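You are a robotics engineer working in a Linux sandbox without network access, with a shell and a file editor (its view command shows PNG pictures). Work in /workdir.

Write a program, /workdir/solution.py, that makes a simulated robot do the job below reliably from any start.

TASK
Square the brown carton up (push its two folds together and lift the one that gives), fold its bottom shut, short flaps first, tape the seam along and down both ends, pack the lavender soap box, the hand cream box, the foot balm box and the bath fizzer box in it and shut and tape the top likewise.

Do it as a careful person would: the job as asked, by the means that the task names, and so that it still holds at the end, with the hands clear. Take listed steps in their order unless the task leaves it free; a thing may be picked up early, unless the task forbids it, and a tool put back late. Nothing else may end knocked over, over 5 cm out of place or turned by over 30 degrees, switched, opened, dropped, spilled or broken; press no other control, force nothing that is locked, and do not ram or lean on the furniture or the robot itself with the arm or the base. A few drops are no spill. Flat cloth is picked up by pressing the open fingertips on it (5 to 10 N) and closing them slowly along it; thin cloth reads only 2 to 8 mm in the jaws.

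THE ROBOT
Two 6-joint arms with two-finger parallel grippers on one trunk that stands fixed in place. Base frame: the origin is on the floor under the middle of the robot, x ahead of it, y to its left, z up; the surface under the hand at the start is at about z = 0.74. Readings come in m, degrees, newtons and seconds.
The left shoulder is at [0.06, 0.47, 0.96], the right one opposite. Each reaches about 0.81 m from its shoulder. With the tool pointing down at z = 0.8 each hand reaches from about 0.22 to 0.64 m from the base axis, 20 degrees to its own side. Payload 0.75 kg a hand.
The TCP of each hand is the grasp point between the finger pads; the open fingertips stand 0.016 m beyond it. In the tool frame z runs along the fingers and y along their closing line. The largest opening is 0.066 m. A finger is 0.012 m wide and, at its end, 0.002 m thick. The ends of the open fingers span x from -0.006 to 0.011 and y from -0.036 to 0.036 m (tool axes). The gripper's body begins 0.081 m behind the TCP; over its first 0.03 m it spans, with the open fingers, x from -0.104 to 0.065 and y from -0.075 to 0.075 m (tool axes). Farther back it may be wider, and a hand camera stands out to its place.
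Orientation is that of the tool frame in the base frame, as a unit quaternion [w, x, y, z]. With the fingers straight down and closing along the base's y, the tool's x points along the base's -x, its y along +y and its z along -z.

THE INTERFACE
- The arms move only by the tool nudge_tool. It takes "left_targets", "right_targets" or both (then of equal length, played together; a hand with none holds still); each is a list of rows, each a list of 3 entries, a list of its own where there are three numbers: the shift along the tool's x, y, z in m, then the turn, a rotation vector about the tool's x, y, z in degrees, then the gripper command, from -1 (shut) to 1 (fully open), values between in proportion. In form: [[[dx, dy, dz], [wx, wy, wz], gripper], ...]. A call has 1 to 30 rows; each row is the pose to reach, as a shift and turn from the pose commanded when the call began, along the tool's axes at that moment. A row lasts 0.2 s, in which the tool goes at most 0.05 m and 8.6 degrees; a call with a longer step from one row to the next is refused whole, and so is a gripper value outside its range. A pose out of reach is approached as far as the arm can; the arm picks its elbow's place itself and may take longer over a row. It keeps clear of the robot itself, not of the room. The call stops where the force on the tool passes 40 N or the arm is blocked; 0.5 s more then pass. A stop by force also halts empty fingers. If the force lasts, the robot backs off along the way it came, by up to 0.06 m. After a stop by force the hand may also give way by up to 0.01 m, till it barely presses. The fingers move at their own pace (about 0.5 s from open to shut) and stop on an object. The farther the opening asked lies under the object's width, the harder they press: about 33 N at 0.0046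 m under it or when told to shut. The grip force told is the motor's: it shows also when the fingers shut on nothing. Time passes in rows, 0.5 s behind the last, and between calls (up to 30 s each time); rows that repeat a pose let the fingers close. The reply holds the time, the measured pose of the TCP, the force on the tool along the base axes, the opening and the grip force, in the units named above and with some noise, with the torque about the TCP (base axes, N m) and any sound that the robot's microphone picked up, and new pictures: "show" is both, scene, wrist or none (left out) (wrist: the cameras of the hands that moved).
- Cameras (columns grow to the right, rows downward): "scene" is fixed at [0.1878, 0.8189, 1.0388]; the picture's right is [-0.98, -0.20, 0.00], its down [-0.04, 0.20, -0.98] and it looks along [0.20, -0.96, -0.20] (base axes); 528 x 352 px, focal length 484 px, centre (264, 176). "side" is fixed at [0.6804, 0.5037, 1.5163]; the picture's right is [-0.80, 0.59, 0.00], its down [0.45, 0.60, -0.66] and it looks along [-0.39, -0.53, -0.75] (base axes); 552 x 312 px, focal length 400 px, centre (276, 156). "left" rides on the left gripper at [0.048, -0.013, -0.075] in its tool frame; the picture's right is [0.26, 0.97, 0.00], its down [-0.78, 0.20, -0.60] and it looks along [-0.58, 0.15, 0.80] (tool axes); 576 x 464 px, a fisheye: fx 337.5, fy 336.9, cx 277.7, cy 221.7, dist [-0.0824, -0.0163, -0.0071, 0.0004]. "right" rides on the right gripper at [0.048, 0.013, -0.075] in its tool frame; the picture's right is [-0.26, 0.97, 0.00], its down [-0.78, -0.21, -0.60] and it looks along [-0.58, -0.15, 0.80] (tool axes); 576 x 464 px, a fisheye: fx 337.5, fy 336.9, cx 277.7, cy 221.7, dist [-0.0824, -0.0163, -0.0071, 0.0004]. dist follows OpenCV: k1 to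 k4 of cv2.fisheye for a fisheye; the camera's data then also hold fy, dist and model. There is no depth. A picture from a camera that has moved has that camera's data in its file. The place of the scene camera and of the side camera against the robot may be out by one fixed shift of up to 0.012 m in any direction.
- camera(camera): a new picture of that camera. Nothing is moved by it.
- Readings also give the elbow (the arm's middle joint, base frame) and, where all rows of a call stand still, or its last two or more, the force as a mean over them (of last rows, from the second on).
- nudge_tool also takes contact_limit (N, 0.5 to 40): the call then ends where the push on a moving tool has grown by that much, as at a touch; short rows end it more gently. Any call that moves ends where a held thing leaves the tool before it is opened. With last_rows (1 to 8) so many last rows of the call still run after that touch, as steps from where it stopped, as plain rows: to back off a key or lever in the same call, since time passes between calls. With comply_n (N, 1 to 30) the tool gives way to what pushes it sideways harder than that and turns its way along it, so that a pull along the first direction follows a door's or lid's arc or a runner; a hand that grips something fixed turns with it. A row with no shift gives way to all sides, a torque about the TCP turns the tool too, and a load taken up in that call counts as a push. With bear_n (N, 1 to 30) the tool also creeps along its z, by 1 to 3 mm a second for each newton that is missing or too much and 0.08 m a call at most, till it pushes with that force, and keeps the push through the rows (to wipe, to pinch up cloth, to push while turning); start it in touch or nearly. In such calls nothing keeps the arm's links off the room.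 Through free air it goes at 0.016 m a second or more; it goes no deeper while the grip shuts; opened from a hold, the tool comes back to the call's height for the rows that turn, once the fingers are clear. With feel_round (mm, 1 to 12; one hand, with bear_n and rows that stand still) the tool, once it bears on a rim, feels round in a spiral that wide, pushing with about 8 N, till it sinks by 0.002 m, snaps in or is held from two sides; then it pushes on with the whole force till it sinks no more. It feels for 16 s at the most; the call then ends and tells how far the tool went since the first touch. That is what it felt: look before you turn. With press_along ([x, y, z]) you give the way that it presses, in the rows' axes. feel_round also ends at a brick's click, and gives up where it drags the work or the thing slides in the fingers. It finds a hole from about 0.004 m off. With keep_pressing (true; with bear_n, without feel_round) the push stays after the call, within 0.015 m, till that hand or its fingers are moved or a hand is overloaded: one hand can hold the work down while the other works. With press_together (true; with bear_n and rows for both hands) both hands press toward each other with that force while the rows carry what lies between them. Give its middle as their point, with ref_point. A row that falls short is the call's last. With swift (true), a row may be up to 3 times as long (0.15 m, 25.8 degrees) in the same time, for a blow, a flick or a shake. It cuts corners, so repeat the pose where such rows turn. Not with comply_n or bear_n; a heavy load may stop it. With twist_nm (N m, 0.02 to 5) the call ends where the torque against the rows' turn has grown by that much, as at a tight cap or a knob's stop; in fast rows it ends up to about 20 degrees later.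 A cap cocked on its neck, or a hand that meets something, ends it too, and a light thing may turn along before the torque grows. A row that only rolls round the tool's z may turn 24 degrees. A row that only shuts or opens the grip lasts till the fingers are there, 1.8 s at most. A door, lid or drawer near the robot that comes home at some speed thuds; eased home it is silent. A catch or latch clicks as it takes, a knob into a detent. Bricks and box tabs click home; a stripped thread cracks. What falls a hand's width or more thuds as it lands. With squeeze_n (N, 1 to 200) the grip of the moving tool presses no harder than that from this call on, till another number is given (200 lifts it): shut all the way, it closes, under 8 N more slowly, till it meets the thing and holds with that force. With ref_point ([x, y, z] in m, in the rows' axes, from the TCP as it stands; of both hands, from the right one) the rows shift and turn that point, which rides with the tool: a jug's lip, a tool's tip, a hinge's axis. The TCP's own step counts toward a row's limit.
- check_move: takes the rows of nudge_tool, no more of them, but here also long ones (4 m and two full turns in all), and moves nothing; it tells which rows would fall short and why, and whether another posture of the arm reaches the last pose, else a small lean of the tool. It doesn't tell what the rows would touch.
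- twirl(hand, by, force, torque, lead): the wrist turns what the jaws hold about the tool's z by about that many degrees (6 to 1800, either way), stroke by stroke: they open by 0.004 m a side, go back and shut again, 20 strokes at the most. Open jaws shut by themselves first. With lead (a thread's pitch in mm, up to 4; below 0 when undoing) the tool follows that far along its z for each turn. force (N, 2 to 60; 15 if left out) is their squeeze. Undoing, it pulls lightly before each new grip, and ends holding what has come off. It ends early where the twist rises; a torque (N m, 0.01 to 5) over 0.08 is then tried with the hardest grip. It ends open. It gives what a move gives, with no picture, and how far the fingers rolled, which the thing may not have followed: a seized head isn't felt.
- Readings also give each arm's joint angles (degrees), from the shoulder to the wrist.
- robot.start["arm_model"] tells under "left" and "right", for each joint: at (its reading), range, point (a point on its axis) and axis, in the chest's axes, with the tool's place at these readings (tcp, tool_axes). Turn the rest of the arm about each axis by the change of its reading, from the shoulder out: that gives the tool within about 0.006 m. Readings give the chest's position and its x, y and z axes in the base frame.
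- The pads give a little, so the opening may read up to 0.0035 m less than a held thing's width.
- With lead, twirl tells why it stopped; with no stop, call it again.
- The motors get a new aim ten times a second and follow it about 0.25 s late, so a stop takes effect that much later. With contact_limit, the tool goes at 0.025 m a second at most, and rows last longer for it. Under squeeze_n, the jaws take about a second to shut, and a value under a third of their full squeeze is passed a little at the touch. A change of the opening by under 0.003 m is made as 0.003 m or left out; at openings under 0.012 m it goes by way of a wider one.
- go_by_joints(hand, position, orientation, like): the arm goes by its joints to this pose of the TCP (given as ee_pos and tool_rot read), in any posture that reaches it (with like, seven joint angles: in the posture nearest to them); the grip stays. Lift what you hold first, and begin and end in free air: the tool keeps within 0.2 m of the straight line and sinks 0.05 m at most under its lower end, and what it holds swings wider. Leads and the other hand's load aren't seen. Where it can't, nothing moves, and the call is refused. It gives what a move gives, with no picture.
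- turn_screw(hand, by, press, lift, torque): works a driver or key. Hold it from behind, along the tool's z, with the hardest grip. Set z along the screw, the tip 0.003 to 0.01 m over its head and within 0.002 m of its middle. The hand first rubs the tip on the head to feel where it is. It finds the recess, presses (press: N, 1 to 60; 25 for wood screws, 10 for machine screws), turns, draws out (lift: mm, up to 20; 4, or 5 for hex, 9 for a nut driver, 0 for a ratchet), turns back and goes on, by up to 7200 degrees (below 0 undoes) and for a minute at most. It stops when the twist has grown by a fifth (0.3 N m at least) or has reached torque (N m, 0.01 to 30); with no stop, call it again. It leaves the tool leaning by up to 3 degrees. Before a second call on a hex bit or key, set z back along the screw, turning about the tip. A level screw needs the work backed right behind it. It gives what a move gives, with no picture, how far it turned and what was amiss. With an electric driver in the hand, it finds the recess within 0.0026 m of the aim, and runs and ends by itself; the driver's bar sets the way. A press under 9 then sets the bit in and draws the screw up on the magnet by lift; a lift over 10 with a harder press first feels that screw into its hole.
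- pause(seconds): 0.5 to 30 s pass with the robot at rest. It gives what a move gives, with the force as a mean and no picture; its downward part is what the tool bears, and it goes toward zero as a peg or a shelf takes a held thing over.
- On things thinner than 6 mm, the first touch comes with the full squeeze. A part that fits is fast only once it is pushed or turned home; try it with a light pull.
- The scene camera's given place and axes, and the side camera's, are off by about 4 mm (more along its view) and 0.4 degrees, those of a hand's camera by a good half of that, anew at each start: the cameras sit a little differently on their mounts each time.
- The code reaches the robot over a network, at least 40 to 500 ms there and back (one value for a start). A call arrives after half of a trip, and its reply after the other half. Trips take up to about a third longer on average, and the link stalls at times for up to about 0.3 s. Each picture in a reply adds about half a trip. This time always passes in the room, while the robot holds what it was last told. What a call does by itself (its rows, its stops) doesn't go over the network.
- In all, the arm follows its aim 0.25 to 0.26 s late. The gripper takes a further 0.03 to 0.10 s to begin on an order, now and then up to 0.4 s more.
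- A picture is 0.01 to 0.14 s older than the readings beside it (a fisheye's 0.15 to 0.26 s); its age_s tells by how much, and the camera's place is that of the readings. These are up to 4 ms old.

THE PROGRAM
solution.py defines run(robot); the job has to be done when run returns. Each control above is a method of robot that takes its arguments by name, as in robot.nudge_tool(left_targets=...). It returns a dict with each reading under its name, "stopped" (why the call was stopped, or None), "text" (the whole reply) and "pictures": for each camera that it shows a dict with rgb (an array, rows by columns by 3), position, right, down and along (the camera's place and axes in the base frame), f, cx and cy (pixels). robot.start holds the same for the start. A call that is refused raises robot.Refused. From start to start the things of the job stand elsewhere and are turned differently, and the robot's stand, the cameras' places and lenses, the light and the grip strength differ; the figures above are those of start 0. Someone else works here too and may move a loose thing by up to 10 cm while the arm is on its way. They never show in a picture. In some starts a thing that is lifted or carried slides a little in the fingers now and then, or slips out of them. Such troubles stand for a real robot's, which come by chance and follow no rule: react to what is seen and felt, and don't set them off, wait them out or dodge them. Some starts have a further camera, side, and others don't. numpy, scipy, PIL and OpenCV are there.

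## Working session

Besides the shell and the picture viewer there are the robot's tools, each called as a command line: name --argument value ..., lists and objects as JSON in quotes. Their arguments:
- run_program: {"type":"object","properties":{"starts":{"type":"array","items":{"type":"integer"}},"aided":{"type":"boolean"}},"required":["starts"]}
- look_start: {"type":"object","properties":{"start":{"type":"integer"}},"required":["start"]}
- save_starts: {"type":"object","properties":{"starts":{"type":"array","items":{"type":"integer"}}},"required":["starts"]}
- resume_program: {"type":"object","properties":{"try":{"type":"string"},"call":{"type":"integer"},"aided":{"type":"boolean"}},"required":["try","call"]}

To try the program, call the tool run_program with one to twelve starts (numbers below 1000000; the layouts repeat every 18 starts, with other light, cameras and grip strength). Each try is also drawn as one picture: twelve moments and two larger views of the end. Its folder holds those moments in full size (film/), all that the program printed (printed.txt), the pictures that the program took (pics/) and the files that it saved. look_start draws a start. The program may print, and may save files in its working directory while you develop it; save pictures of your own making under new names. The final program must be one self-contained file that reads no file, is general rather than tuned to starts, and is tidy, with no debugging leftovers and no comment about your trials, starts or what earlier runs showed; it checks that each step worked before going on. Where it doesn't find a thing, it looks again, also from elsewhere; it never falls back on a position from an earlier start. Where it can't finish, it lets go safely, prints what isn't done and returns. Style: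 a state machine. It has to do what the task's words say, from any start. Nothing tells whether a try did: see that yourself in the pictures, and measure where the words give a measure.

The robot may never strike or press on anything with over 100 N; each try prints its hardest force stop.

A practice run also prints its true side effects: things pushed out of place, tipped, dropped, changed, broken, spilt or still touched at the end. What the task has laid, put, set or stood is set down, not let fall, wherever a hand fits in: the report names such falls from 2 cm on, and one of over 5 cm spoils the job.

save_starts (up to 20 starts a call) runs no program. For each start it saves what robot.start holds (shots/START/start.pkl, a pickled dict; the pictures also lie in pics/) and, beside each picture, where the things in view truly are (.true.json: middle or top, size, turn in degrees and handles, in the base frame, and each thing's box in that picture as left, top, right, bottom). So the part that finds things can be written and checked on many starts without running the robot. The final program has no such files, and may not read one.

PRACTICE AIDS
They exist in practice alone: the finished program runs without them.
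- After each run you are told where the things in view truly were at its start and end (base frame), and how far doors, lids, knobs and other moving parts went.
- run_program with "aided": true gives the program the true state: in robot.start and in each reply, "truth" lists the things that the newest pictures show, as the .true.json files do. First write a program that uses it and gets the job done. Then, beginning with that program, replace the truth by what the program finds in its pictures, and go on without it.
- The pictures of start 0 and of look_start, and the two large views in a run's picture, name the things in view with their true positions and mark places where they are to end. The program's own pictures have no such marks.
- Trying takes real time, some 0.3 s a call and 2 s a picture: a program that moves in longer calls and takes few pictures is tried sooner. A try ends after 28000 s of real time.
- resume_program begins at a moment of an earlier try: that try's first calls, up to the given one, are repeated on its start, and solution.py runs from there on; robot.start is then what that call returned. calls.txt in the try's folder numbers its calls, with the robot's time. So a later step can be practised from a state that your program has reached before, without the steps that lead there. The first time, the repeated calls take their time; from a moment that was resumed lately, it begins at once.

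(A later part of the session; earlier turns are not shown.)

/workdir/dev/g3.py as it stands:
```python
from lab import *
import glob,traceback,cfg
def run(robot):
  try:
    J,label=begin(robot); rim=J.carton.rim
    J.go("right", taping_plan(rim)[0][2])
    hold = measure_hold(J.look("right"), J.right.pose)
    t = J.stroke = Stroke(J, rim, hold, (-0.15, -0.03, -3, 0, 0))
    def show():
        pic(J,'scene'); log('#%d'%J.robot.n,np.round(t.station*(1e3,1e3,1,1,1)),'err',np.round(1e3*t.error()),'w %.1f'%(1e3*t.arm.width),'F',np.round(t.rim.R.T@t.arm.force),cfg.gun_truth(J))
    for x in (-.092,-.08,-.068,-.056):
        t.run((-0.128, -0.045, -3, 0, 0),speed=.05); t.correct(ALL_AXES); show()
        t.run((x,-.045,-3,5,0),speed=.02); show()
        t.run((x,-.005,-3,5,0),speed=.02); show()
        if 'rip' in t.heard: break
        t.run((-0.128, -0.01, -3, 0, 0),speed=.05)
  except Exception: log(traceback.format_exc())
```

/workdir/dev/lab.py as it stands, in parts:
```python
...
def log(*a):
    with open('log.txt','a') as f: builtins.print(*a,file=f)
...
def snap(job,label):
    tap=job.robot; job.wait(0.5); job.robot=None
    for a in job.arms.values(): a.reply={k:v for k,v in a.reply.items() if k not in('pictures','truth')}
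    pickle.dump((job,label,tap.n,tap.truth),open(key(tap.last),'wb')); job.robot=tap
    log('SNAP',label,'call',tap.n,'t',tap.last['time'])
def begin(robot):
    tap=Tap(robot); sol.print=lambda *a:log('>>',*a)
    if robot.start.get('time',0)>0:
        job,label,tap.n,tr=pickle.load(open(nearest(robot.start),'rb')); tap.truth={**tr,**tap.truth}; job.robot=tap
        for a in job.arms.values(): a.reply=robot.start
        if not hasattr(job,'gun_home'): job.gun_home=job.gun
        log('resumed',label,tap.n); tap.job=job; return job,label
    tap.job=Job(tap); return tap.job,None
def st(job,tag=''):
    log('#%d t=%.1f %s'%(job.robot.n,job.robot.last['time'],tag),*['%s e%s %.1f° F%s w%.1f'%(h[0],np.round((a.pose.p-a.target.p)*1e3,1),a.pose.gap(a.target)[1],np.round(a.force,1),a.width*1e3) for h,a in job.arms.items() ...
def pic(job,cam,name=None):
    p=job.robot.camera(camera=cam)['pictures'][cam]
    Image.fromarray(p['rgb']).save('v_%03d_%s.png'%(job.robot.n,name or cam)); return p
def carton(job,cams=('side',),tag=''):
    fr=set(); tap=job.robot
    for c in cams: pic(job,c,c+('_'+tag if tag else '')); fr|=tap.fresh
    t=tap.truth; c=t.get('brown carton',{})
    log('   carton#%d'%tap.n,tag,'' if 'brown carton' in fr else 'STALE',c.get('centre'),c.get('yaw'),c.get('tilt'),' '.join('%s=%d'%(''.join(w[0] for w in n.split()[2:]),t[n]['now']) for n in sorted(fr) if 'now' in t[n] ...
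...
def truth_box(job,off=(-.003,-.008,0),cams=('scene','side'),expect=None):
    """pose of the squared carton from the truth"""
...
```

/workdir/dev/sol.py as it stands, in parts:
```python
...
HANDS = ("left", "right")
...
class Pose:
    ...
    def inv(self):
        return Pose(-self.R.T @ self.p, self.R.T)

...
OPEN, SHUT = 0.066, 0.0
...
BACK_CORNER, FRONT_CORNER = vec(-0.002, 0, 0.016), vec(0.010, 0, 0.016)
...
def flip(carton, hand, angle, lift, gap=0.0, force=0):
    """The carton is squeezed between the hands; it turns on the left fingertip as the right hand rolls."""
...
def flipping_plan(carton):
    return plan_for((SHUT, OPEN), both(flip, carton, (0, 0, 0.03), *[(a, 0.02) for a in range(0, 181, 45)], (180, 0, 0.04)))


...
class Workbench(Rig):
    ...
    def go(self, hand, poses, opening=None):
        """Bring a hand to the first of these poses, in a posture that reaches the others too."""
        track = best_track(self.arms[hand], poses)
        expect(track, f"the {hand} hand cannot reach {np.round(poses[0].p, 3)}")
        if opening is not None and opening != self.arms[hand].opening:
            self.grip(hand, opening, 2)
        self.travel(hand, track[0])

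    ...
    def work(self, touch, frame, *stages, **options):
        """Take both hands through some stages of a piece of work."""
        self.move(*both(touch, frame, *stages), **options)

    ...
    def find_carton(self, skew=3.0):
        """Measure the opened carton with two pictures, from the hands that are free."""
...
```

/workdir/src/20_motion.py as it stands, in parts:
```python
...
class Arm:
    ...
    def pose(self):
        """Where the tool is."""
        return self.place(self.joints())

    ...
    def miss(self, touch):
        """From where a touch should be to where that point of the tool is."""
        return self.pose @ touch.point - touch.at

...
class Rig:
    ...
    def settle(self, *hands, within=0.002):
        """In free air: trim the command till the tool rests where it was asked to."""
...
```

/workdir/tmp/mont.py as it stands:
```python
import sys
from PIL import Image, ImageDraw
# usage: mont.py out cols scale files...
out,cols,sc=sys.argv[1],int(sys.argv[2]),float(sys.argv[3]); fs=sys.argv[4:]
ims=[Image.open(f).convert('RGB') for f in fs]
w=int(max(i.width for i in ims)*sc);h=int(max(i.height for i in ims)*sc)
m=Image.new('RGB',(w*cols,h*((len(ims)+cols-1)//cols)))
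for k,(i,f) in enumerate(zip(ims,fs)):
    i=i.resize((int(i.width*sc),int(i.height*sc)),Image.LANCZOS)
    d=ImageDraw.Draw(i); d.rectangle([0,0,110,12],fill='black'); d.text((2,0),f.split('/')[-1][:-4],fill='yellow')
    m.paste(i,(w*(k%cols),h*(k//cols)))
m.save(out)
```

```bash
cd /workdir; cat src/61_touches.py src/60_carton.py; cat dev/lab.py
```

```text
# ------------------------------------------------------------ the touches
# Each function gives the touch of one hand in one piece of work, for some stage of that work. A plan is a list of
# (hand, points of the hand, poses): the poses that the work takes a hand through, for finding a place to do it in.

BACK_CORNER, FRONT_CORNER = vec(-0.002, 0, 0.016), vec(0.010, 0, 0.016)
SIDE = {"left": -1, "right": 1}


def both(touch, frame, *stages):
    return [[touch(frame, hand, *stage) for stage in stages] for hand in HANDS]


def plan_for(openings, paths):
    return [(hand, hand_points(opening), path) for hand, opening, path in zip(HANDS, openings, paths)]


def foremost(R, direction):
    """The corner of a fingertip that meets a surface first."""
    return max((BACK_CORNER, FRONT_CORNER), key=lambda corner: (R @ corner) @ direction)


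def dragging(way, point, R, force):
    """A shut hand comes down on a point of a thing, presses on it and takes it along a way."""
    spots = [place @ point for place in way]
    pulls = [vec(0, 0, -force) + 0.35 * force * unit(b - a + 1e-9) for a, b in zip(spots, spots[1:])]
    return ([Touch(Pose(), FINGERTIP, R, spots[0] + (0, 0, 0.065)), Touch(Pose(), FINGERTIP, R, spots[0] + (0, 0, 0.008)),
             Touch(Pose(), FINGERTIP, R, spots[0], (0, 0, -force))]
            + [Touch(Pose(), FINGERTIP, R, spot, pull) for spot, pull in zip(spots[1:], pulls)])


# Squaring, in the flat carton's frame. `near` is where the left hand has found the near fold.

def backstop(flat, x, z, push=0, press=0):
    """The left fingertips behind the near fold."""
    return Touch(flat, (0.004, -0.002, 0.016), aim(0, 41, -90), (x, 0, z), (push, 0, -press))


def poke(flat, x, z, push=0, press=0):
    """The right fingertips against the far fold."""
    return Touch(flat, BACK_CORNER, aim(180, 36), (x, 0, z), (-push, 0, -press))


def far_fold(near, angle):
    """The far fold's x and z when the end walls stand at an angle."""
    return vec(near + LENGTH, BOARD) + WIDTH * np.array(cos_sin(angle))


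def lift_fold(flat, near, angle, force):
    at = far_fold(near, angle)
    return poke(flat, *at, *force * unit(at - (near, BOARD)))


UPPER_FINGER = vec(0.004, 0.034, 0.016)


def straddle(flat, near, angle, push=0, press=0, back=0.0, up=0.0):
    """The right hand astride the far fold, one finger on top of the carton."""
    x, z = far_fold(near, angle) + (back - np.interp(angle, (68, 90), (0.071, 0.058)), BOARD + up)
    return Touch(flat, UPPER_FINGER, aim(180, 22, 90), (x, 0, z), (-push, 0, -press))


def squaring_plan(flat):
    left = [backstop(flat, x, z) for x, z in ((-0.109, 0.04), (-0.112, 0.003), (-0.085, 0.003), (-0.16, 0.09))]
    right = [poke(flat, 0.248, 0.04), poke(flat, 0.25, 0.007)] + [lift_fold(flat, -0.09, a, 0) for a in (30, 60, 90, 35)]
    return plan_for((SHUT, OPEN), (left, right))


def straightening_plan(flat, first):
    left = [backstop(flat, x, z) for x, z in ((-0.125, 0.03), (NEAR_FOLD, 0.003), (-0.16, 0.09))]
    right = [straddle(flat, NEAR_FOLD, first, back=0.025, up=0.05)] + [straddle(flat, NEAR_FOLD, a) for a in (first, 94, 115, 136)]
    return plan_for((SHUT, OPEN), (left, right))


SWING_BEND = -15


def swinging_up(carton, goal):
    """The rims through which the lying carton swings up to stand at a place, bottom upward."""
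    axle = vec(0, 0, -BODY[2] / 2)
    shift, turn = (goal.p - carton.rim @ axle) * (1, 1, 0), wrap(goal.yaw - carton.rim.yaw)
    rims = [tumbled(carton, axle, rot_z(t * turn) @ carton.rim.R @ rot_x(-90 * t), 0.015).shifted(t * shift)
            for t in np.linspace(0, 1, 8)[1:]]
    return [carton.rim] + rims + [rims[-1].shifted(0, 0, -0.017)]


def pinching_plans(carton, hands, flaps, rims, bend=0):
    """The ways to take the carton by a flap and lead it through some rims. The flap may be bent at first."""
    back, blocks = Pose((0, 0, -0.036)), carton.blocks()
    for lean, k, roll, hand in product((15, -15, 0, -30, 30, -42, 42), flaps, (180, 0), hands):
        path = [rim @ carton.pinch(k, lean, roll, part) for rim, part in zip(rims, np.linspace(bend, 0, len(rims)))]
        if all(block.distance(path[0] @ HAND_BODY) > 0.01 for block in blocks):
            yield [(hand, hand_points(OPEN), [path[0] @ back] + path + [path[-1] @ back])]


# The flaps, in the rim's frame, which has its x toward the robot and so its y toward the robot's right.

def crease(carton, hand, angle, radius, opening, off=0.0, force=0):
    """One finger pushes a short flap in; the other stays outside the wall, so that shutting them creases it."""
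    end, (c, s) = -SIDE[hand], cos_sin(angle)
    lean, aside = (18, 0.02) if max(carton.angles[::2]) < -45 else (10, -0.018)
    R, normal = aim(90 + 90 * end, np.interp(angle, (0, 90), (10, 5)), 90) @ rot_y(-lean), vec(end * c, 0, s)
    at = vec(end * (LENGTH / 2 - radius * s), aside * np.sign(R[1, 0]), radius * c - BOARD) + (0.0045 + off) * normal
    return Touch(carton.rim, (0, -end * np.sign(R[0, 1]) * opening / 2, 0.016), R, at, -force * normal)


def creasing_plan(carton):
    return plan_for((0.054, 0.054), both(crease, carton, (0, 0.08, 0.054, 0.012), (0, 0.055, 0.054), (90, 0.04, 0.054),
                                         (150, 0.035, 0.02)))


def fold(rim, hand, angle, radius, off=0.0, force=0):
    """The fingertips push a long flap over from its outer side."""
    side, (c, s) = SIDE[hand], cos_sin(angle)
    R, normal = aim(90 if side < 0 else -55, np.interp(angle, (-80, -20), (60, 42))), vec(0, side * c, s)
    if side > 0:
        radius = min(radius, np.interp(angle, (45, 90), (0.1, 0.035)))
    at = vec(0.062 if side < 0 else 0.035, side * (WIDTH / 2 - radius * s), radius * c) + (BOARD + off) * normal
    return Touch(rim, foremost(R, -normal), R, at, -force * normal)


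def hold_seam(rim, twist, tip, force):
    """The open left hand turns about one fingertip till the other stands on the second long flap."""
    R, finger = rot_z(twist) @ rot_y(-tip) @ aim(90, 42), vec(0, 0.034, 0)
    point = FRONT_CORNER + finger * (tip > 0)
    return Touch(rim, point, R, vec(0.028, -0.027, BOARD) + R @ (point - FRONT_CORNER - finger), (0, 0, -force))


def hold_down(rim, height, force=0):
    """The left hand on the carton's edge, beside the way of the tape gun."""
    return Touch(rim, FRONT_CORNER, aim(90, 48), (0, -0.06, BOARD + height), (0, 0, -force))


def folding_plan(rim, first):
    left, right = both(fold, rim, (first, 0.1, 0.015), (first, 0.055, 0.015), (max(first, 0), 0.055), (90, 0.043))
    held = hold_seam(rim, 42, 0, 0)
    left += [hold_seam(rim, 21, 0, 0), held, held.shifted(0, 0, 0.07), held.toward(hold_down(rim, 0.06), 0.5), hold_down(rim, 0)]
    return plan_for((OPEN, SHUT), (left, right))


def spread(rim, hand, angle, radius=0.05, off=0.0, force=0):
    """The fingertips push a long flap outward from its inner side."""
    side, (c, s) = SIDE[hand], cos_sin(angle)
    normal = vec(0, side * c, -s)
    corner = BACK_CORNER + (0.012 * np.clip((angle - 90) / 30, 0, 1), 0, 0)
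    at = vec(0, side * (WIDTH / 2 + radius * s), radius * c) - (0.001 + off) * normal
    return Touch(rim, corner, aim(-90 * side, 15, 180), at, force * normal)


def spreading_plan(rim):
    return plan_for((OPEN, OPEN), both(spread, rim, (0, 0.105, 0.012), (0,), (90,), (150,)))


FLIP_AXLE = vec(0, 0, -0.0425)


def flipped(carton, angle, lift):
    return tumbled(carton, FLIP_AXLE, carton.rim.R @ rot_y(-angle), lift)


def flip(carton, hand, angle, lift, gap=0.0, force=0):
    """The carton is squeezed between the hands; it turns on the left fingertip as the right hand rolls."""
    side, rim = SIDE[hand], flipped(carton, angle, lift)
    if hand == "left":
        rim, R = placed(FLIP_AXLE, carton.rim.R, rim @ FLIP_AXLE), aim(90, 55)
    else:
        R = np.array([[0.0, -1, 0], [0, 0, -1], [1, 0, 0]]) @ rot_z(20) @ rot_y(np.interp(angle, (60, 180), (5, 35)))
    return Touch(rim, BACK_CORNER, R, FLIP_AXLE + (0, side * (BODY[1] + gap), 0), (0, -side * force, 0))


def flipping_plan(carton):
    return plan_for((SHUT, OPEN), both(flip, carton, (0, 0, 0.03), *[(a, 0.02) for a in range(0, 181, 45)], (180, 0, 0.04)))


# ------------------------------------------------------ the squared carton
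# Its frame, the rim, lies in the middle of the opening that is worked on: z points out of it, x along the length.
# Flaps 0 and 2 are the long ones, at +y and -y; 1 and 3 the short ones, at -x and +x. Their angles grow inward.

BODY, FLOOR = vec(0.1035, 0.0735, 0.101), -0.0955
ON_FLAPS, ON_BOTTOM = 0.1715, 0.1045  # from the rim to the carton's other end


class Carton:
    def __init__(self, rim, depth, angles=(0, 0, 0, 0), skew=0.0):
        self.rim, self.depth, self.angles, self.skew = rim, depth, np.array(angles, float), skew

    def at(self, rim):
        return Carton(rim, self.depth, self.angles)

    def facing(self, yaw):
        """The same carton, its frame turned half round if that is nearer to a yaw."""
        if abs(wrap(self.rim.yaw - yaw)) <= 90:
            return self
        return Carton(self.rim @ Pose(R=rot_z(180)), self.depth, np.roll(self.angles, 2))

    def hinge(self, k):
        """A flap's frame in the rim's: x along its hinge, z toward its edge, y out of its outer face."""
        return Pose(R=rot_z(90 * k)) @ Pose((0, LENGTH / 2, -BOARD) if k % 2 else (0, WIDTH / 2, 0), rot_x(self.angles[k]))

    def pieces(self):
        """The long walls, the end walls and the flaps, each as a frame in the rim's and two corners."""
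        return ([(Pose(), (-LENGTH / 2, -BODY[1], -self.depth), (LENGTH / 2, BODY[1], 0)),
                 (Pose(), (-BODY[0], -WIDTH / 2, BOARD - self.depth), (BODY[0], WIDTH / 2, -BOARD))]
                + [(self.hinge(k), (-half, 0, 0), (half, BOARD, FLAP)) for k, half in enumerate((0.097, 0.067) * 2)])

    def parts(self):
        c, s = cos_sin(self.skew)
        sheared = self.rim @ Pose((0, (c - 1) * BODY[1], 0), np.array([[1, s, 0], [0, c, 0], [0, 0, 1]]))
        return [sheared @ (frame @ corners_of(low, high)) for frame, low, high in self.pieces()]

    def points(self):
        return self.rim @ np.vstack([frame @ block_points(low, high, 0.04) for frame, low, high in self.pieces()])

    def blocks(self):
        return [Block(self.rim @ frame, low, high) for frame, low, high in self.pieces()]

    def fit(self, views, skew=3.0):
        """The carton near this one that best fits the views, the share of its outline that does, and that outline's length."""
        def varied(x):
            return Carton(moved(self.rim, *x[:3]), self.depth, self.angles + x[4:], self.skew + x[3])

        x, share, count = fit_outline(views, is_card, lambda x: varied(x).parts(), vec(0.015, 0.015, 6, skew, 10, 10, 10, 10))
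        return varied(x), share, count

    def search(self, views, skew=3.0):
        """Like fit, for a carton that may stand anywhere near by."""
        middle = self.rim @ vec(0, 0, -self.depth / 2)
        grid = plan_grid(on_table(*middle[:2], 0), 0.36, 0.006, middle[2] - TABLE)
        evidence = np.mean([view.sample(view.evidence(is_card), grid) for view in views], axis=0)
        place = match_plan(evidence, grid, [self.parts()[0] - middle], range(-90, 90, 6))[0]
        rim = place @ Pose(-middle * (1, 1, 0) - (0, 0, TABLE)) @ self.rim
        tries = [Carton(moved(rim, x, y, yaw), self.depth, self.angles, self.skew).fit(views, skew)
                 for x, y, yaw in ((0, 0, 0), (0.025, 0, 0), (0, 0.025, 0), (0, -0.025, 0), (0, 0, 25), (0, 0, -25))]
        return max(tries, key=lambda fit: fit[1])

    def pinch(self, k, lean, roll, bend):
        """The tool pose, in the rim's frame, that holds a flap by its edge and bends it a little."""
        return self.hinge(k) @ Pose(R=rot_x(bend)) @ Pose((0, BOARD / 2, FLAP - 0.011), aim(0, lean, roll))


def lying(skew):
    """The bottom's rim in the frame of the flat carton, when that has been opened to within so much of square."""
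    return Pose((BODY[1] * cos_sin(skew)[1], -BODY[2] / 2, BODY[1]), rot_x(90))


def standing(place, depth):
    """The rim of a carton that stands at a place on the table."""
    return Pose((*place.p[:2], TABLE + depth), rot_z(place.yaw))


def tumbled(carton, axle, R, lift):
    """The rim of a carton that is turned about a point of its own, which stays over its place, just off the table."""
    rim = placed(axle, R, carton.rim @ axle)
    return rim.shifted(0, 0, TABLE + lift - np.vstack(carton.at(rim).parts())[:, 2].min())
"""dev harness: call counting, truth log, snapshots for resume_program"""
import pickle, builtins, os, time
import numpy as np
import sol
from sol import *
from PIL import Image
np.set_printoptions(precision=3,suppress=True,linewidth=170)
def log(*a):
    with open('log.txt','a') as f: builtins.print(*a,file=f)
class Tap:
    def __init__(s,robot):
        s._r=robot; s.start=robot.start; s.Refused=robot.Refused; s.n=0; s.truth={}; s.fresh=set(); s.last=robot.start; s.verbose=True
        s.take(robot.start)
    def take(s,r):
        if r.get('pictures') and 'truth' in r:
            s.truth.update({t['name']:t for t in r['truth']}); s.fresh={t['name'] for t in r['truth']}
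        if 'right_ee_pos' in r: s.last=r
    def __getattr__(s,name):
        f=getattr(s._r,name)
        def g(**kw):
            s.n+=1
            try: r=f(**kw)
            except s.Refused as e:
                log('   REFUSED',s.n,name,e); raise
            s.take(r)
            if name!='camera' and getattr(s,'job',None) and not r.get('stopped'):
                with open('rec.txt','a') as f_:
                    for h,a in s.job.arms.items():
                        old=a.reply; a.reply=r; qr=a.read_joints(); a.reply=old; qs=inverse(h,a.sent,qr)
                        if qs is not None: builtins.print(s.n,int(h=='right'),*np.round(np.r_[qs,qr,r[h+'_ft_force'],r[h+'_ft_torque'],a.drift,a.trim,a.q-a.errors[:6],name=='pause'],3),file=f_)
            if name!='camera':
                extra=[l for l in r['text'].split('\n') if l.strip() and not l.startswith(('time','left_','right_','chest','left joints allow','right joints allow','stops so far'))]
                if extra and s.verbose: log('   !',s.n,' | '.join(extra)[:330])
            return r
        return g
def key(r): return '/workdir/snaps/%.1f_%s.pkl'%(r['time'],'_'.join('%.3f'%x for x in list(r['right_ee_pos'])+list(r['left_ee_pos'])))
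def nearest(r):
    import glob
    me=np.r_[r['time']*.002,r['right_ee_pos'],r['left_ee_pos']]
    def d(f):
        v=np.array([float(x) for x in os.path.basename(f)[:-4].split('_')]); v[0]*=.002
        return round(np.abs(v-me).max()/.0015),-os.path.getmtime(f)
    f=min(glob.glob('/workdir/snaps/*.pkl'),key=d); assert d(f)[0]<3,(f,d(f)); return f
def snap(job,label):
    tap=job.robot; job.wait(0.5); job.robot=None
    for a in job.arms.values(): a.reply={k:v for k,v in a.reply.items() if k not in('pictures','truth')}
    pickle.dump((job,label,tap.n,tap.truth),open(key(tap.last),'wb')); job.robot=tap
    log('SNAP',label,'call',tap.n,'t',tap.last['time'])
def begin(robot):
    tap=Tap(robot); sol.print=lambda *a:log('>>',*a)
    if robot.start.get('time',0)>0:
        job,label,tap.n,tr=pickle.load(open(nearest(robot.start),'rb')); tap.truth={**tr,**tap.truth}; job.robot=tap
        for a in job.arms.values(): a.reply=robot.start
        if not hasattr(job,'gun_home'): job.gun_home=job.gun
        log('resumed',label,tap.n); tap.job=job; return job,label
    tap.job=Job(tap); return tap.job,None
def st(job,tag=''):
    log('#%d t=%.1f %s'%(job.robot.n,job.robot.last['time'],tag),*['%s e%s %.1f° F%s w%.1f'%(h[0],np.round((a.pose.p-a.target.p)*1e3,1),a.pose.gap(a.target)[1],np.round(a.force,1),a.width*1e3) for h,a in job.arms.items()])
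def pic(job,cam,name=None):
    p=job.robot.camera(camera=cam)['pictures'][cam]
    Image.fromarray(p['rgb']).save('v_%03d_%s.png'%(job.robot.n,name or cam)); return p
def carton(job,cams=('side',),tag=''):
    fr=set(); tap=job.robot
    for c in cams: pic(job,c,c+('_'+tag if tag else '')); fr|=tap.fresh
    t=tap.truth; c=t.get('brown carton',{})
    log('   carton#%d'%tap.n,tag,'' if 'brown carton' in fr else 'STALE',c.get('centre'),c.get('yaw'),c.get('tilt'),' '.join('%s=%d'%(''.join(w[0] for w in n.split()[2:]),t[n]['now']) for n in sorted(fr) if 'now' in t[n]))
def keep(view,name):
    Image.fromarray(view.rgb).save('v_%s.png'%name); pickle.dump(view,open('v_%s.pkl'%name,'wb'))
def true_flat(job):
    i=job.robot.truth['brown carton inside']
    return on_table(*i['top'][:2],i['yaw'])@Pose((0,.045,0))
def steps(job,state,until=None):
    """run the state machine with a snapshot before each state"""
    first=True
    while state is not None and state!=until:
        if not first: snap(job,state)
        first=False; t0=time.process_time()
        state=job.step(state); log('   cpu %.1f'%(time.process_time()-t0))
    if state is not None: snap(job,state)
    return state
def truth_things(job,off=(-.003,-.008,0)):
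    t=job.robot.truth; job.things={}
    for a in job.arms.values():
        if not hasattr(a,'load'): a.load=np.zeros((0,3))
    for n,x in t.items():
        if 'size' in x and 'centre' in x and 'brown' not in n:
            fr=Pose(np.array(x['centre'])+off,rot_z(x['yaw'])); h=np.array(x['size'])/2
            if 'leaflet' in n:
                job.things[n]=[Block(fr@Pose((0,-h[1],-h[2]),rot_x(-32)),(-h[0],0,0),(h[0],.2,.32))]
            else: job.things[n]=[Block(fr,-h,h)]
def truth_box(job,off=(-.003,-.008,0),cams=('scene','side'),expect=None):
    """pose of the squared carton from the truth"""
    if expect is not None and type(job.robot._r).__name__=='Fake': return expect
    seen={}
    for c in cams:
        job.robot.camera(camera=c); seen.update({n:job.robot.truth[n] for n in job.robot.fresh})
    P={n[13:] or 'front wall':np.array(x['centre'])+off for n,x in seen.items() if n.startswith('brown') and 'centre' in x}
    M={'front wall':(0,.0717,0),'back wall':(0,-.0717,0),'left wall':(-.1017,0,0),'right wall':(.1017,0,0)}
    A=[M[n] for n in M if n in P]; B=[P[n] for n in M if n in P]
    for w in ('front','back','left','right'):
        for e,sg in (('top',1),('bottom',-1)):
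            n='brown carton %s %s flap'%(w,e)
            if n in seen and 'pivot' in seen[n]:
                m=np.array(M[w+' wall']); A.append(m*(.07/.0717 if w in('front','back') else .1/.1017)+(0,0,sg*(.0505 if w in('front','back') else .047))); B.append(np.array(seen[n]['pivot'])+off)
    A,B=np.array(A),np.array(B); R=Rotation.align_vectors(B-B.mean(0),A-A.mean(0))[0].as_matrix(); box=Pose(B.mean(0)-R@A.mean(0),R)
    log('   box#%d'%job.robot.n,box.p,'yaw %.1f'%box.yaw,'up',box.R[2],'rms %.1f'%(1e3*np.std(box@A-B)),' '.join('%s=%d'%(''.join(w[0] for w in n.split()[2:]),x['now']) for n,x in sorted(seen.items()) if 'now' in x))
    return box
```

```bash
cd /workdir; ls -lt --time-style=full-iso runs | head -22; tail -3 runs/056*/calls.txt; tail -3 runs/069*/calls.txt
```

```text
total 300
drwxr-xr-x 3 agent agent 4096 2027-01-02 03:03:42.232825206 +0000 070_start1
drwxr-xr-x 4 agent agent 4096 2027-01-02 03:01:18.728819961 +0000 069_start1
drwxr-xr-x 3 agent agent 4096 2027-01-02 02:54:30.604805045 +0000 068_start1
drwxr-xr-x 3 agent agent 4096 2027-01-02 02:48:46.436792466 +0000 067_start1
drwxr-xr-x 4 agent agent 4096 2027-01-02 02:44:37.564783370 +0000 066_start1
drwxr-xr-x 4 agent agent 4096 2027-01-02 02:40:27.120774216 +0000 065_start1
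drwxr-xr-x 4 agent agent 4096 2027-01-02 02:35:07.680762541 +0000 064_start1
drwxr-xr-x 4 agent agent 4096 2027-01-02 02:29:48.280750867 +0000 063_start1
drwxr-xr-x 3 agent agent 4096 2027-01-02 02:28:05.152747098 +0000 062_start1
drwxr-xr-x 4 agent agent 4096 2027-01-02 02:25:41.128741834 +0000 061_start1
drwxr-xr-x 4 agent agent 4096 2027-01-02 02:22:52.504735671 +0000 060_start1
drwxr-xr-x 4 agent agent 4096 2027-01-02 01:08:46.132573159 +0000 059_start1
drwxr-xr-x 4 agent agent 4096 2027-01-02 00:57:26.392548316 +0000 058_start1
drwxr-xr-x 4 agent agent 4096 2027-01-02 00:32:03.256492646 +0000 057_start1
drwxr-xr-x 4 agent agent 4096 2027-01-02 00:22:54.596472593 +0000 056_start1
drwxr-xr-x 4 agent agent 4096 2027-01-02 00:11:53.044448414 +0000 055_start1
drwxr-xr-x 4 agent agent 4096 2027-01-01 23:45:53.744391423 +0000 054_start1
drwxr-xr-x 4 agent agent 4096 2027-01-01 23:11:10.948315298 +0000 053_start6
drwxr-xr-x 4 agent agent 4096 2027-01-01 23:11:03.236315016 +0000 053_start8
drwxr-xr-x 4 agent agent 4096 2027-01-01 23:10:52.864314637 +0000 053_start5
drwxr-xr-x 4 agent agent 4096 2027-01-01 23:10:47.268314433 +0000 053_start0
273 587.4 s camera
274 587.8 s camera
275 589.2 s pause
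420 867.5 s camera
421 868.0 s camera
422 868.5 s camera
```

resume_program --try "060_start1" --call 296 --aided true

```text
start 1: the program ran to its end; ended at 639 s after 9 calls; force stops 0; side effects: care carton back bottom is still touched; care carton front bottom is still touched; care gun is still touched; picture: runs/071_start1/film.png
truly, at the start (base frame, m): brown carton middle [0.446, -0.038, 0.742], turned -105.0 degrees; lavender soap box middle [0.355, 0.338, 0.759], turned -62.0 degrees; brown carton inside top [0.403, -0.027, 0.813], turned -105.0 degrees; hand cream box middle [0.432, 0.373, 0.761], turned -62.0 degrees; foot balm box middle [0.416, 0.214, 0.758], turned -62.0 degrees; bath fizzer box middle [0.494, 0.247, 0.769], turned -62.0 degrees; brown carton left bottom flap middle [0.374, 0.012, 0.748], turned to 0.0 degrees (shut 90.0, open 0.0); brown carton front bottom flap middle [0.362, -0.016, 0.742], turned to 0.0 degrees (shut 90.0, open 0.0); brown carton left wall middle [0.454, -0.009, 0.748], turned to 2.0 degrees (shut 90.0, open 0.0); brown carton back bottom flap middle [0.327, -0.152, 0.751], turned to 0.0 degrees (shut 90.0, open 0.0); brown carton back wall middle [0.41, -0.174, 0.751], turned to 178.0 degrees (shut 90.0, open 0.0); brown carton right bottom flap middle [0.323, -0.182, 0.744], turned to -0.0 degrees (shut 90.0, open 0.0); brown carton left top flap middle [0.533, -0.03, 0.748], turned to 0.0 degrees (shut 90.0, open 0.0); brown carton front top flap middle [0.529, -0.06, 0.742], turned to 0.0 degrees (shut 90.0, open 0.0); brown carton right wall middle [0.402, -0.203, 0.744], turned to 2.0 degrees (shut 90.0, open 0.0); brown carton back top flap middle [0.494, -0.196, 0.751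], turned to 0.0 degrees (shut 90.0, open 0.0)
truly, at the end (base frame, m): brown carton middle [0.361, -0.17, 0.861], turned -17.0 degrees; lavender soap box middle [0.354, 0.38, 0.759], turned -62.0 degrees; brown carton inside top [0.382, -0.102, 0.906], turned -17.0 degrees; hand cream box middle [0.432, 0.416, 0.761], turned -62.0 degrees; foot balm box middle [0.416, 0.257, 0.758], turned -62.0 degrees; bath fizzer box middle [0.494, 0.29, 0.769], turned -62.0 degrees; brown carton left bottom flap middle [0.319, -0.083, 0.899], turned to 105.5 degrees (shut 90.0, open 0.0); brown carton back bottom flap middle [0.396, -0.068, 0.912], turned to 90.8 degrees (shut 90.0, open 0.0); brown carton front bottom flap middle [0.372, -0.136, 0.911], turned to 91.0 degrees (shut 90.0, open 0.0); tape gun middle [0.532, -0.144, 1.049], turned 10.0 degrees; brown carton left wall middle [0.286, -0.072, 0.861], turned to 88.6 degrees (shut 90.0, open 0.0); brown carton back wall middle [0.406, -0.034, 0.861], turned to 91.4 degrees (shut 90.0, open 0.0); brown carton right bottom flap middle [0.448, -0.121, 0.903], turned to 99.1 degrees (shut 90.0, open 0.0); brown carton left top flap middle [0.286, -0.072, 0.779], turned to -0.0 degrees (shut 90.0, open 0.0); brown carton right wall middle [0.481, -0.132, 0.861], turned to 88.6 degrees (shut 90.0, open 0.0); brown carton back top flap middle [0.406, -0.034, 0.775], turned to 1.0 degrees (shut 90.0, open 0.0)
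truly, parts that move: brown carton left bottom flap turns from 90 (shut) to 0 (open) degrees: 0 at the start, 0 to 105.6 on the way, 105.5 at the end; brown carton front bottom flap turns from 90 (shut) to 0 (open) degrees: 0 at the start, 0 to 91 on the way, 91 at the end; brown carton left wall turns from 90 (shut) to 0 (open) degrees: 2 at the start, 2 to 88.6 on the way, 88.6 at the end; brown carton back bottom flap turns from 90 (shut) to 0 (open) degrees: 0 at the start, 0 to 90.8 on the way, 90.8 at the end; brown carton back wall turns from 90 (shut) to 0 (open) degrees: 178 at the start, 91.4 to 178 on the way, 91.4 at the end; brown carton right bottom flap turns from 90 (shut) to 0 (open) degrees: -0 at the start, -0 to 99.1 on the way, 99.1 at the end; brown carton left top flap turns from 90 (shut) to 0 (open) degrees: 0 at the start, 0 to 0 on the way, -0 at the end; brown carton front top flap turns from 90 (shut) to 0 (open) degrees: 0 at the start, 0 to 1 on the way, 0.8 at the end
```

```bash
cd /workdir; cat runs/071_start1/log.txt; cat solution.py
```

```text
resumed tape 296
#301 [-128.  -45.   -3.    0.    0.] err [ 2. -3. -1.] w 19.8 F [-9. -5. -3.] TRUE [-128.   -7.  -41.] rot [ 2.  -0.3]
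   ! 302 heard: rip
#303 [-92. -45.  -3.   5.   0.] err [ 8. -2. -2.] w 20.9 F [-11.  -4.  -5.] TRUE [-115.   -8.  -44.] rot [2.1 5.1]
   ! 304 heard: rip
#305 [-92.  -5.  -3.   5.   0.] err [2. 1. 1.] w 21.6 F [-6. -2. -8.] TRUE [-115.  -12.   -7.] rot [2.2 6.6]
import sys
sys.dont_write_bytecode=True
sys.path.insert(0,'/workdir/dev')
from g3 import run
```

```bash
cd /workdir
cat tmp/ed.py tmp/out.sh tmp/use.sh tmp/build.sh; cat > dev/g3.py <<'E'
from lab import *
import glob,traceback,cfg
def run(robot):
  try:
    J,label=begin(robot)
    J.find_carton(); carton=J.carton
    log(carton.rim.p,carton.rim.yaw,carton.angles); truth_box(J,off=(0,0,0))
    for (hand, _, poses), opening in zip(flipping_plan(carton), (SHUT, OPEN)):
        J.go(hand, poses, opening)
    J.settle(*HANDS)
    J.work(flip, carton, (0, 0), (0, 0, 0, 8), speed=0.03, hold=1)
    def show(a,lift=.02):
        st(J,'a=%d'%a); b=truth_box(J,off=(0,0,0)); pic(J,'side')
        log('      tips in box',*[np.round(1e3*(b.inv()@(J.arms[h].pose@BACK_CORNER))) for h in HANDS],'miss',*[np.round(1e3*J.arms[h].miss(flip(carton,h,a,lift))) for h in HANDS])
    show(0,0); snap(J,'flip')
    for a0 in range(0,180,30):
        J.work(flip, carton, *[(angle, 0.02, 0, 8) for angle in range(a0, a0+31, 10)], speed=0.08, turn=25)
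        show(a0+30)
  except Exception: log(traceback.format_exc())
E
```

```text
def sub(f,a,b,n=1):
    import glob
    f=glob.glob('/workdir/src/%s*'%f)[0] if not f.startswith('/') else f
    s=open(f).read(); assert s.count(a)==n,(f,a,s.count(a)); open(f,'w').write(s.replace(a,b))
def between(f,a,b,new):
    "replace from the start of a up to the start of b"
    import glob
    f=glob.glob('/workdir/src/%s*'%f)[0] if not f.startswith('/') else f
    s=open(f).read(); assert s.count(a)==1,(f,a,s.count(a)); i=s.index(a); j=s.index(b,i+1) if b else len(s); open(f,'w').write(s[:i]+new+s[j:])
#!/bin/bash
# out.sh cols scale [glob]: newest run's log and montage
d=$(ls -d /workdir/runs/* | sort | tail -1); cut -c1-${W:-190} $d/log.txt; python3 /workdir/tmp/mont.py /workdir/tmp/a.png $1 $2 $d/${3:-v_*.png}
#!/bin/bash
printf "import sys\nsys.dont_write_bytecode=True\nsys.path.insert(0,'/workdir/dev')\nfrom $1 import run\n" > /workdir/solution.py
#!/bin/bash
cd /workdir; cat src/*.py > dev/sol.py
```

resume_program --try "069_start1" --call 383 --aided true

```text
start 1: the program ran to its end; ended at 844 s after 44 calls; force stops 0; side effects: care carton is still touched; care carton back is still touched; picture: runs/072_start1/film.png
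truly, at the start (base frame, m): brown carton middle [0.446, -0.038, 0.742], turned -105.0 degrees; lavender soap box middle [0.355, 0.338, 0.759], turned -62.0 degrees; brown carton inside top [0.403, -0.027, 0.813], turned -105.0 degrees; hand cream box middle [0.432, 0.373, 0.761], turned -62.0 degrees; foot balm box middle [0.416, 0.214, 0.758], turned -62.0 degrees; bath fizzer box middle [0.494, 0.247, 0.769], turned -62.0 degrees; brown carton left bottom flap middle [0.374, 0.012, 0.748], turned to 0.0 degrees (shut 90.0, open 0.0); brown carton front bottom flap middle [0.362, -0.016, 0.742], turned to 0.0 degrees (shut 90.0, open 0.0); brown carton left wall middle [0.454, -0.009, 0.748], turned to 2.0 degrees (shut 90.0, open 0.0); brown carton back bottom flap middle [0.327, -0.152, 0.751], turned to 0.0 degrees (shut 90.0, open 0.0); brown carton back wall middle [0.41, -0.174, 0.751], turned to 178.0 degrees (shut 90.0, open 0.0); brown carton right bottom flap middle [0.323, -0.182, 0.744], turned to -0.0 degrees (shut 90.0, open 0.0); brown carton left top flap middle [0.533, -0.03, 0.748], turned to 0.0 degrees (shut 90.0, open 0.0); brown carton front top flap middle [0.529, -0.06, 0.742], turned to 0.0 degrees (shut 90.0, open 0.0); brown carton right wall middle [0.402, -0.203, 0.744], turned to 2.0 degrees (shut 90.0, open 0.0); brown carton back top flap middle [0.494, -0.196, 0.751], turned to 0.0 degrees (shut 90.0, open 0.0)
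truly, at the end (base frame, m): brown carton middle [0.429, -0.193, 0.792], turned 162.0 degrees; lavender soap box middle [0.354, 0.38, 0.759], turned -62.0 degrees; hand cream box middle [0.432, 0.416, 0.761], turned -62.0 degrees; foot balm box middle [0.416, 0.257, 0.758], turned -62.0 degrees; bath fizzer box middle [0.494, 0.29, 0.769], turned -62.0 degrees; brown carton back top flap middle [0.47, -0.056, 0.879], turned to 1.5 degrees (shut 90.0, open 0.0); brown carton back wall middle [0.47, -0.055, 0.792], turned to 91.5 degrees (shut 90.0, open 0.0); brown carton front top flap middle [0.429, -0.192, 0.879], turned to 1.4 degrees (shut 90.0, open 0.0); brown carton right wall middle [0.352, -0.093, 0.792], turned to 88.5 degrees (shut 90.0, open 0.0); brown carton right top flap middle [0.352, -0.093, 0.875], turned to 0.1 degrees (shut 90.0, open 0.0); brown carton front bottom flap middle [0.44, -0.159, 0.742], turned to 90.7 degrees (shut 90.0, open 0.0); brown carton back bottom flap middle [0.459, -0.089, 0.742], turned to 90.6 degrees (shut 90.0, open 0.0); brown carton left bottom flap middle [0.512, -0.146, 0.751], turned to 98.5 degrees (shut 90.0, open 0.0); brown carton left top flap middle [0.546, -0.156, 0.875], turned to -0.1 degrees (shut 90.0, open 0.0); brown carton left wall middle [0.546, -0.156, 0.792], turned to 88.5 degrees (shut 90.0, open 0.0); tape gun middle [0.47, -0.428, 0.769], turned 0.0 degrees
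truly, parts that move: brown carton left bottom flap turns from 90 (shut) to 0 (open) degrees: 0 at the start, 0 to 101.9 on the way, 98.5 at the end; brown carton front bottom flap turns from 90 (shut) to 0 (open) degrees: 0 at the start, 0 to 90.9 on the way, 90.7 at the end; brown carton left wall turns from 90 (shut) to 0 (open) degrees: 2 at the start, 2 to 88.6 on the way, 88.5 at the end; brown carton back bottom flap turns from 90 (shut) to 0 (open) degrees: 0 at the start, 0 to 90.8 on the way, 90.6 at the end; brown carton back wall turns from 90 (shut) to 0 (open) degrees: 178 at the start, 91.4 to 178 on the way, 91.5 at the end; brown carton right bottom flap turns from 90 (shut) to 0 (open) degrees: -0 at the start, -0 to 99.1 on the way, 99 at the end; brown carton left top flap turns from 90 (shut) to 0 (open) degrees: 0 at the start, -0.1 to 0 on the way, -0.1 at the end; brown carton front top flap turns from 90 (shut) to 0 (open) degrees: 0 at the start, 0 to 6.2 on the way, 1.4 at the end
```

```bash
cd /workdir; W=200 tmp/out.sh 4 0.8 'v_*side*'
```

```text
resumed turn_over 383
[ 0.384 -0.111  0.911] 162.6042712976358 [90.793 88.386 88.976 87.442]
   box#391 [ 0.384 -0.102  0.861] yaw -17.6 up [ 0.001  0.    -1.   ] rms 0.9 bbf=90 btf=1 bw=91 fbf=90 ftf=0 lbf=101 ltf=0 lw=88 rbf=99 rtf=0
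#399 t=815.9 a=0 l e[30.5 17.8 -0.3] 3.3° F[4.9 7.3 1.1] w0.0 r e[ 5.9 -7.6 -3. ] 1.9° F[-4.2 -8.8  1.2] w66.0
   box#401 [ 0.385 -0.103  0.861] yaw -17.7 up [ 0.001  0.    -1.   ] rms 1.1 bbf=90 btf=1 bw=91 fbf=90 ftf=0 lbf=100 ltf=0 lw=88 rbf=99 rtf=0
      tips in box [  5. -65. -12.] [ 2. 80. -6.] miss [ 5. -2.  5.] [ 1.  1. -2.]
SNAP flip call 403 t 818.5
#404 t=821.2 a=30 l e[26.2 17.9 -3.4] 3.0° F[ 4.6  4.7 -3.4] w0.0 r e[ 5.7 -8.6 -2.1] 1.8° F[-0.3 -6.1 -6.6] w66.0
   box#406 [ 0.381 -0.103  0.915] yaw -17.3 up [-0.497  0.024 -0.867] rms 1.0 bbf=90 btf=1 bw=91 fbf=90 ftf=0 lbf=100 ltf=0 lw=88 rbf=99 rtf=0
      tips in box [  1. -65. -11.] [ 1. 81. -5.] miss [-0. -1.  1.] [ 0. -0. -1.]
#408 t=825.0 a=60 l e[27.6 17.3 -0.1] 3.2° F[3.2 7.  2.4] w0.0 r e[ 5.5 -8.8 -2.5] 2.0° F[-2.3 -7.4  0.4] w66.0
   box#410 [ 0.381 -0.103  0.909] yaw -19.2 up [-0.863  0.016 -0.504] rms 1.0 bbf=90 btf=1 bw=91 fbf=90 ftf=0 lbf=100 ltf=0 lw=88 rtf=0
      tips in box [ -5. -65. -11.] [ 1. 80. -5.] miss [ 1. -2.  5.] [ 0. -0. -1.]
#412 t=829.1 a=90 l e[28.8 18.4 -3. ] 3.1° F[3.  8.5 1.4] w0.0 r e[ 5.9 -8.5 -0.4] 1.9° F[-2.5 -7.6 -0.4] w66.0
   box#414 [ 0.383 -0.102  0.866] yaw -58.5 up [-1.     0.013 -0.016] rms 1.1 bbf=90 btf=1 bw=91 fbf=90 ftf=0 lbf=100 ltf=0 lw=88 rtf=0
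      tips in box [ -0. -66.  -5.] [ 1. 80. -5.] miss [ 3. -1.  2.] [0. 1. 2.]
#416 t=833.4 a=120 l e[26.4 19.4 -5.3] 3.0° F[ 3.2  5.2 -2.4] w0.0 r e[ 1.9 -8.2 -1.9] 1.1° F[-2.  -7.  -6.2] w66.0
   box#418 [ 0.382 -0.102  0.87 ] yaw 167.3 up [-0.873  0.058  0.485] rms 1.0 bbf=90 btf=1 bw=91 fbf=90 ftf=0 lbf=99 ltf=0 lw=88 rtf=0 rw=88
      tips in box [ -4. -66.  -2.] [ 2. 80. -4.] miss [ 0. -0. -0.] [-3.  2.  2.]
   ! 420 heard: thud
#420 t=837.9 a=150 l e[27.7 17.9 -1.2] 3.1° F[4.2 8.2 3.2] w0.0 r e[ 2.  -7.3 -0.5] 1.4° F[ -6.3 -10.5   1.8] w65.8
   box#422 [ 0.442 -0.121  0.792] yaw 162.2 up [-0.003  0.001  1.   ] rms 1.1 bbf=90 btf=5 bw=91 fbf=90 ftf=6 lbf=98 ltf=0 lw=88 rtf=0 rw=88
      tips in box [ 56. -65.  61.] [60. 79. 62.] miss [ 2. -2.  4.] [-1.  3.  5.]
#424 t=842.0 a=180 l e[38.7 14.6 29.2] 4.7° F[-5.3 20.5 23.3] w0.0 r e[ 1.5 -9.8 -2.4] 1.9° F[ -7.  -10.7   2.1] w65.8
   box#426 [ 0.449 -0.124  0.792] yaw 162.5 up [-0.003  0.001  1.   ] rms 1.1 bbf=90 btf=1 bw=91 fbf=90 ftf=1 lbf=98 ltf=0 lw=88 rtf=0 rw=88
      tips in box [ 52. -66.  50.] [67. 80. 18.] miss [14. -6. 35.] [0. 0. 3.]
```

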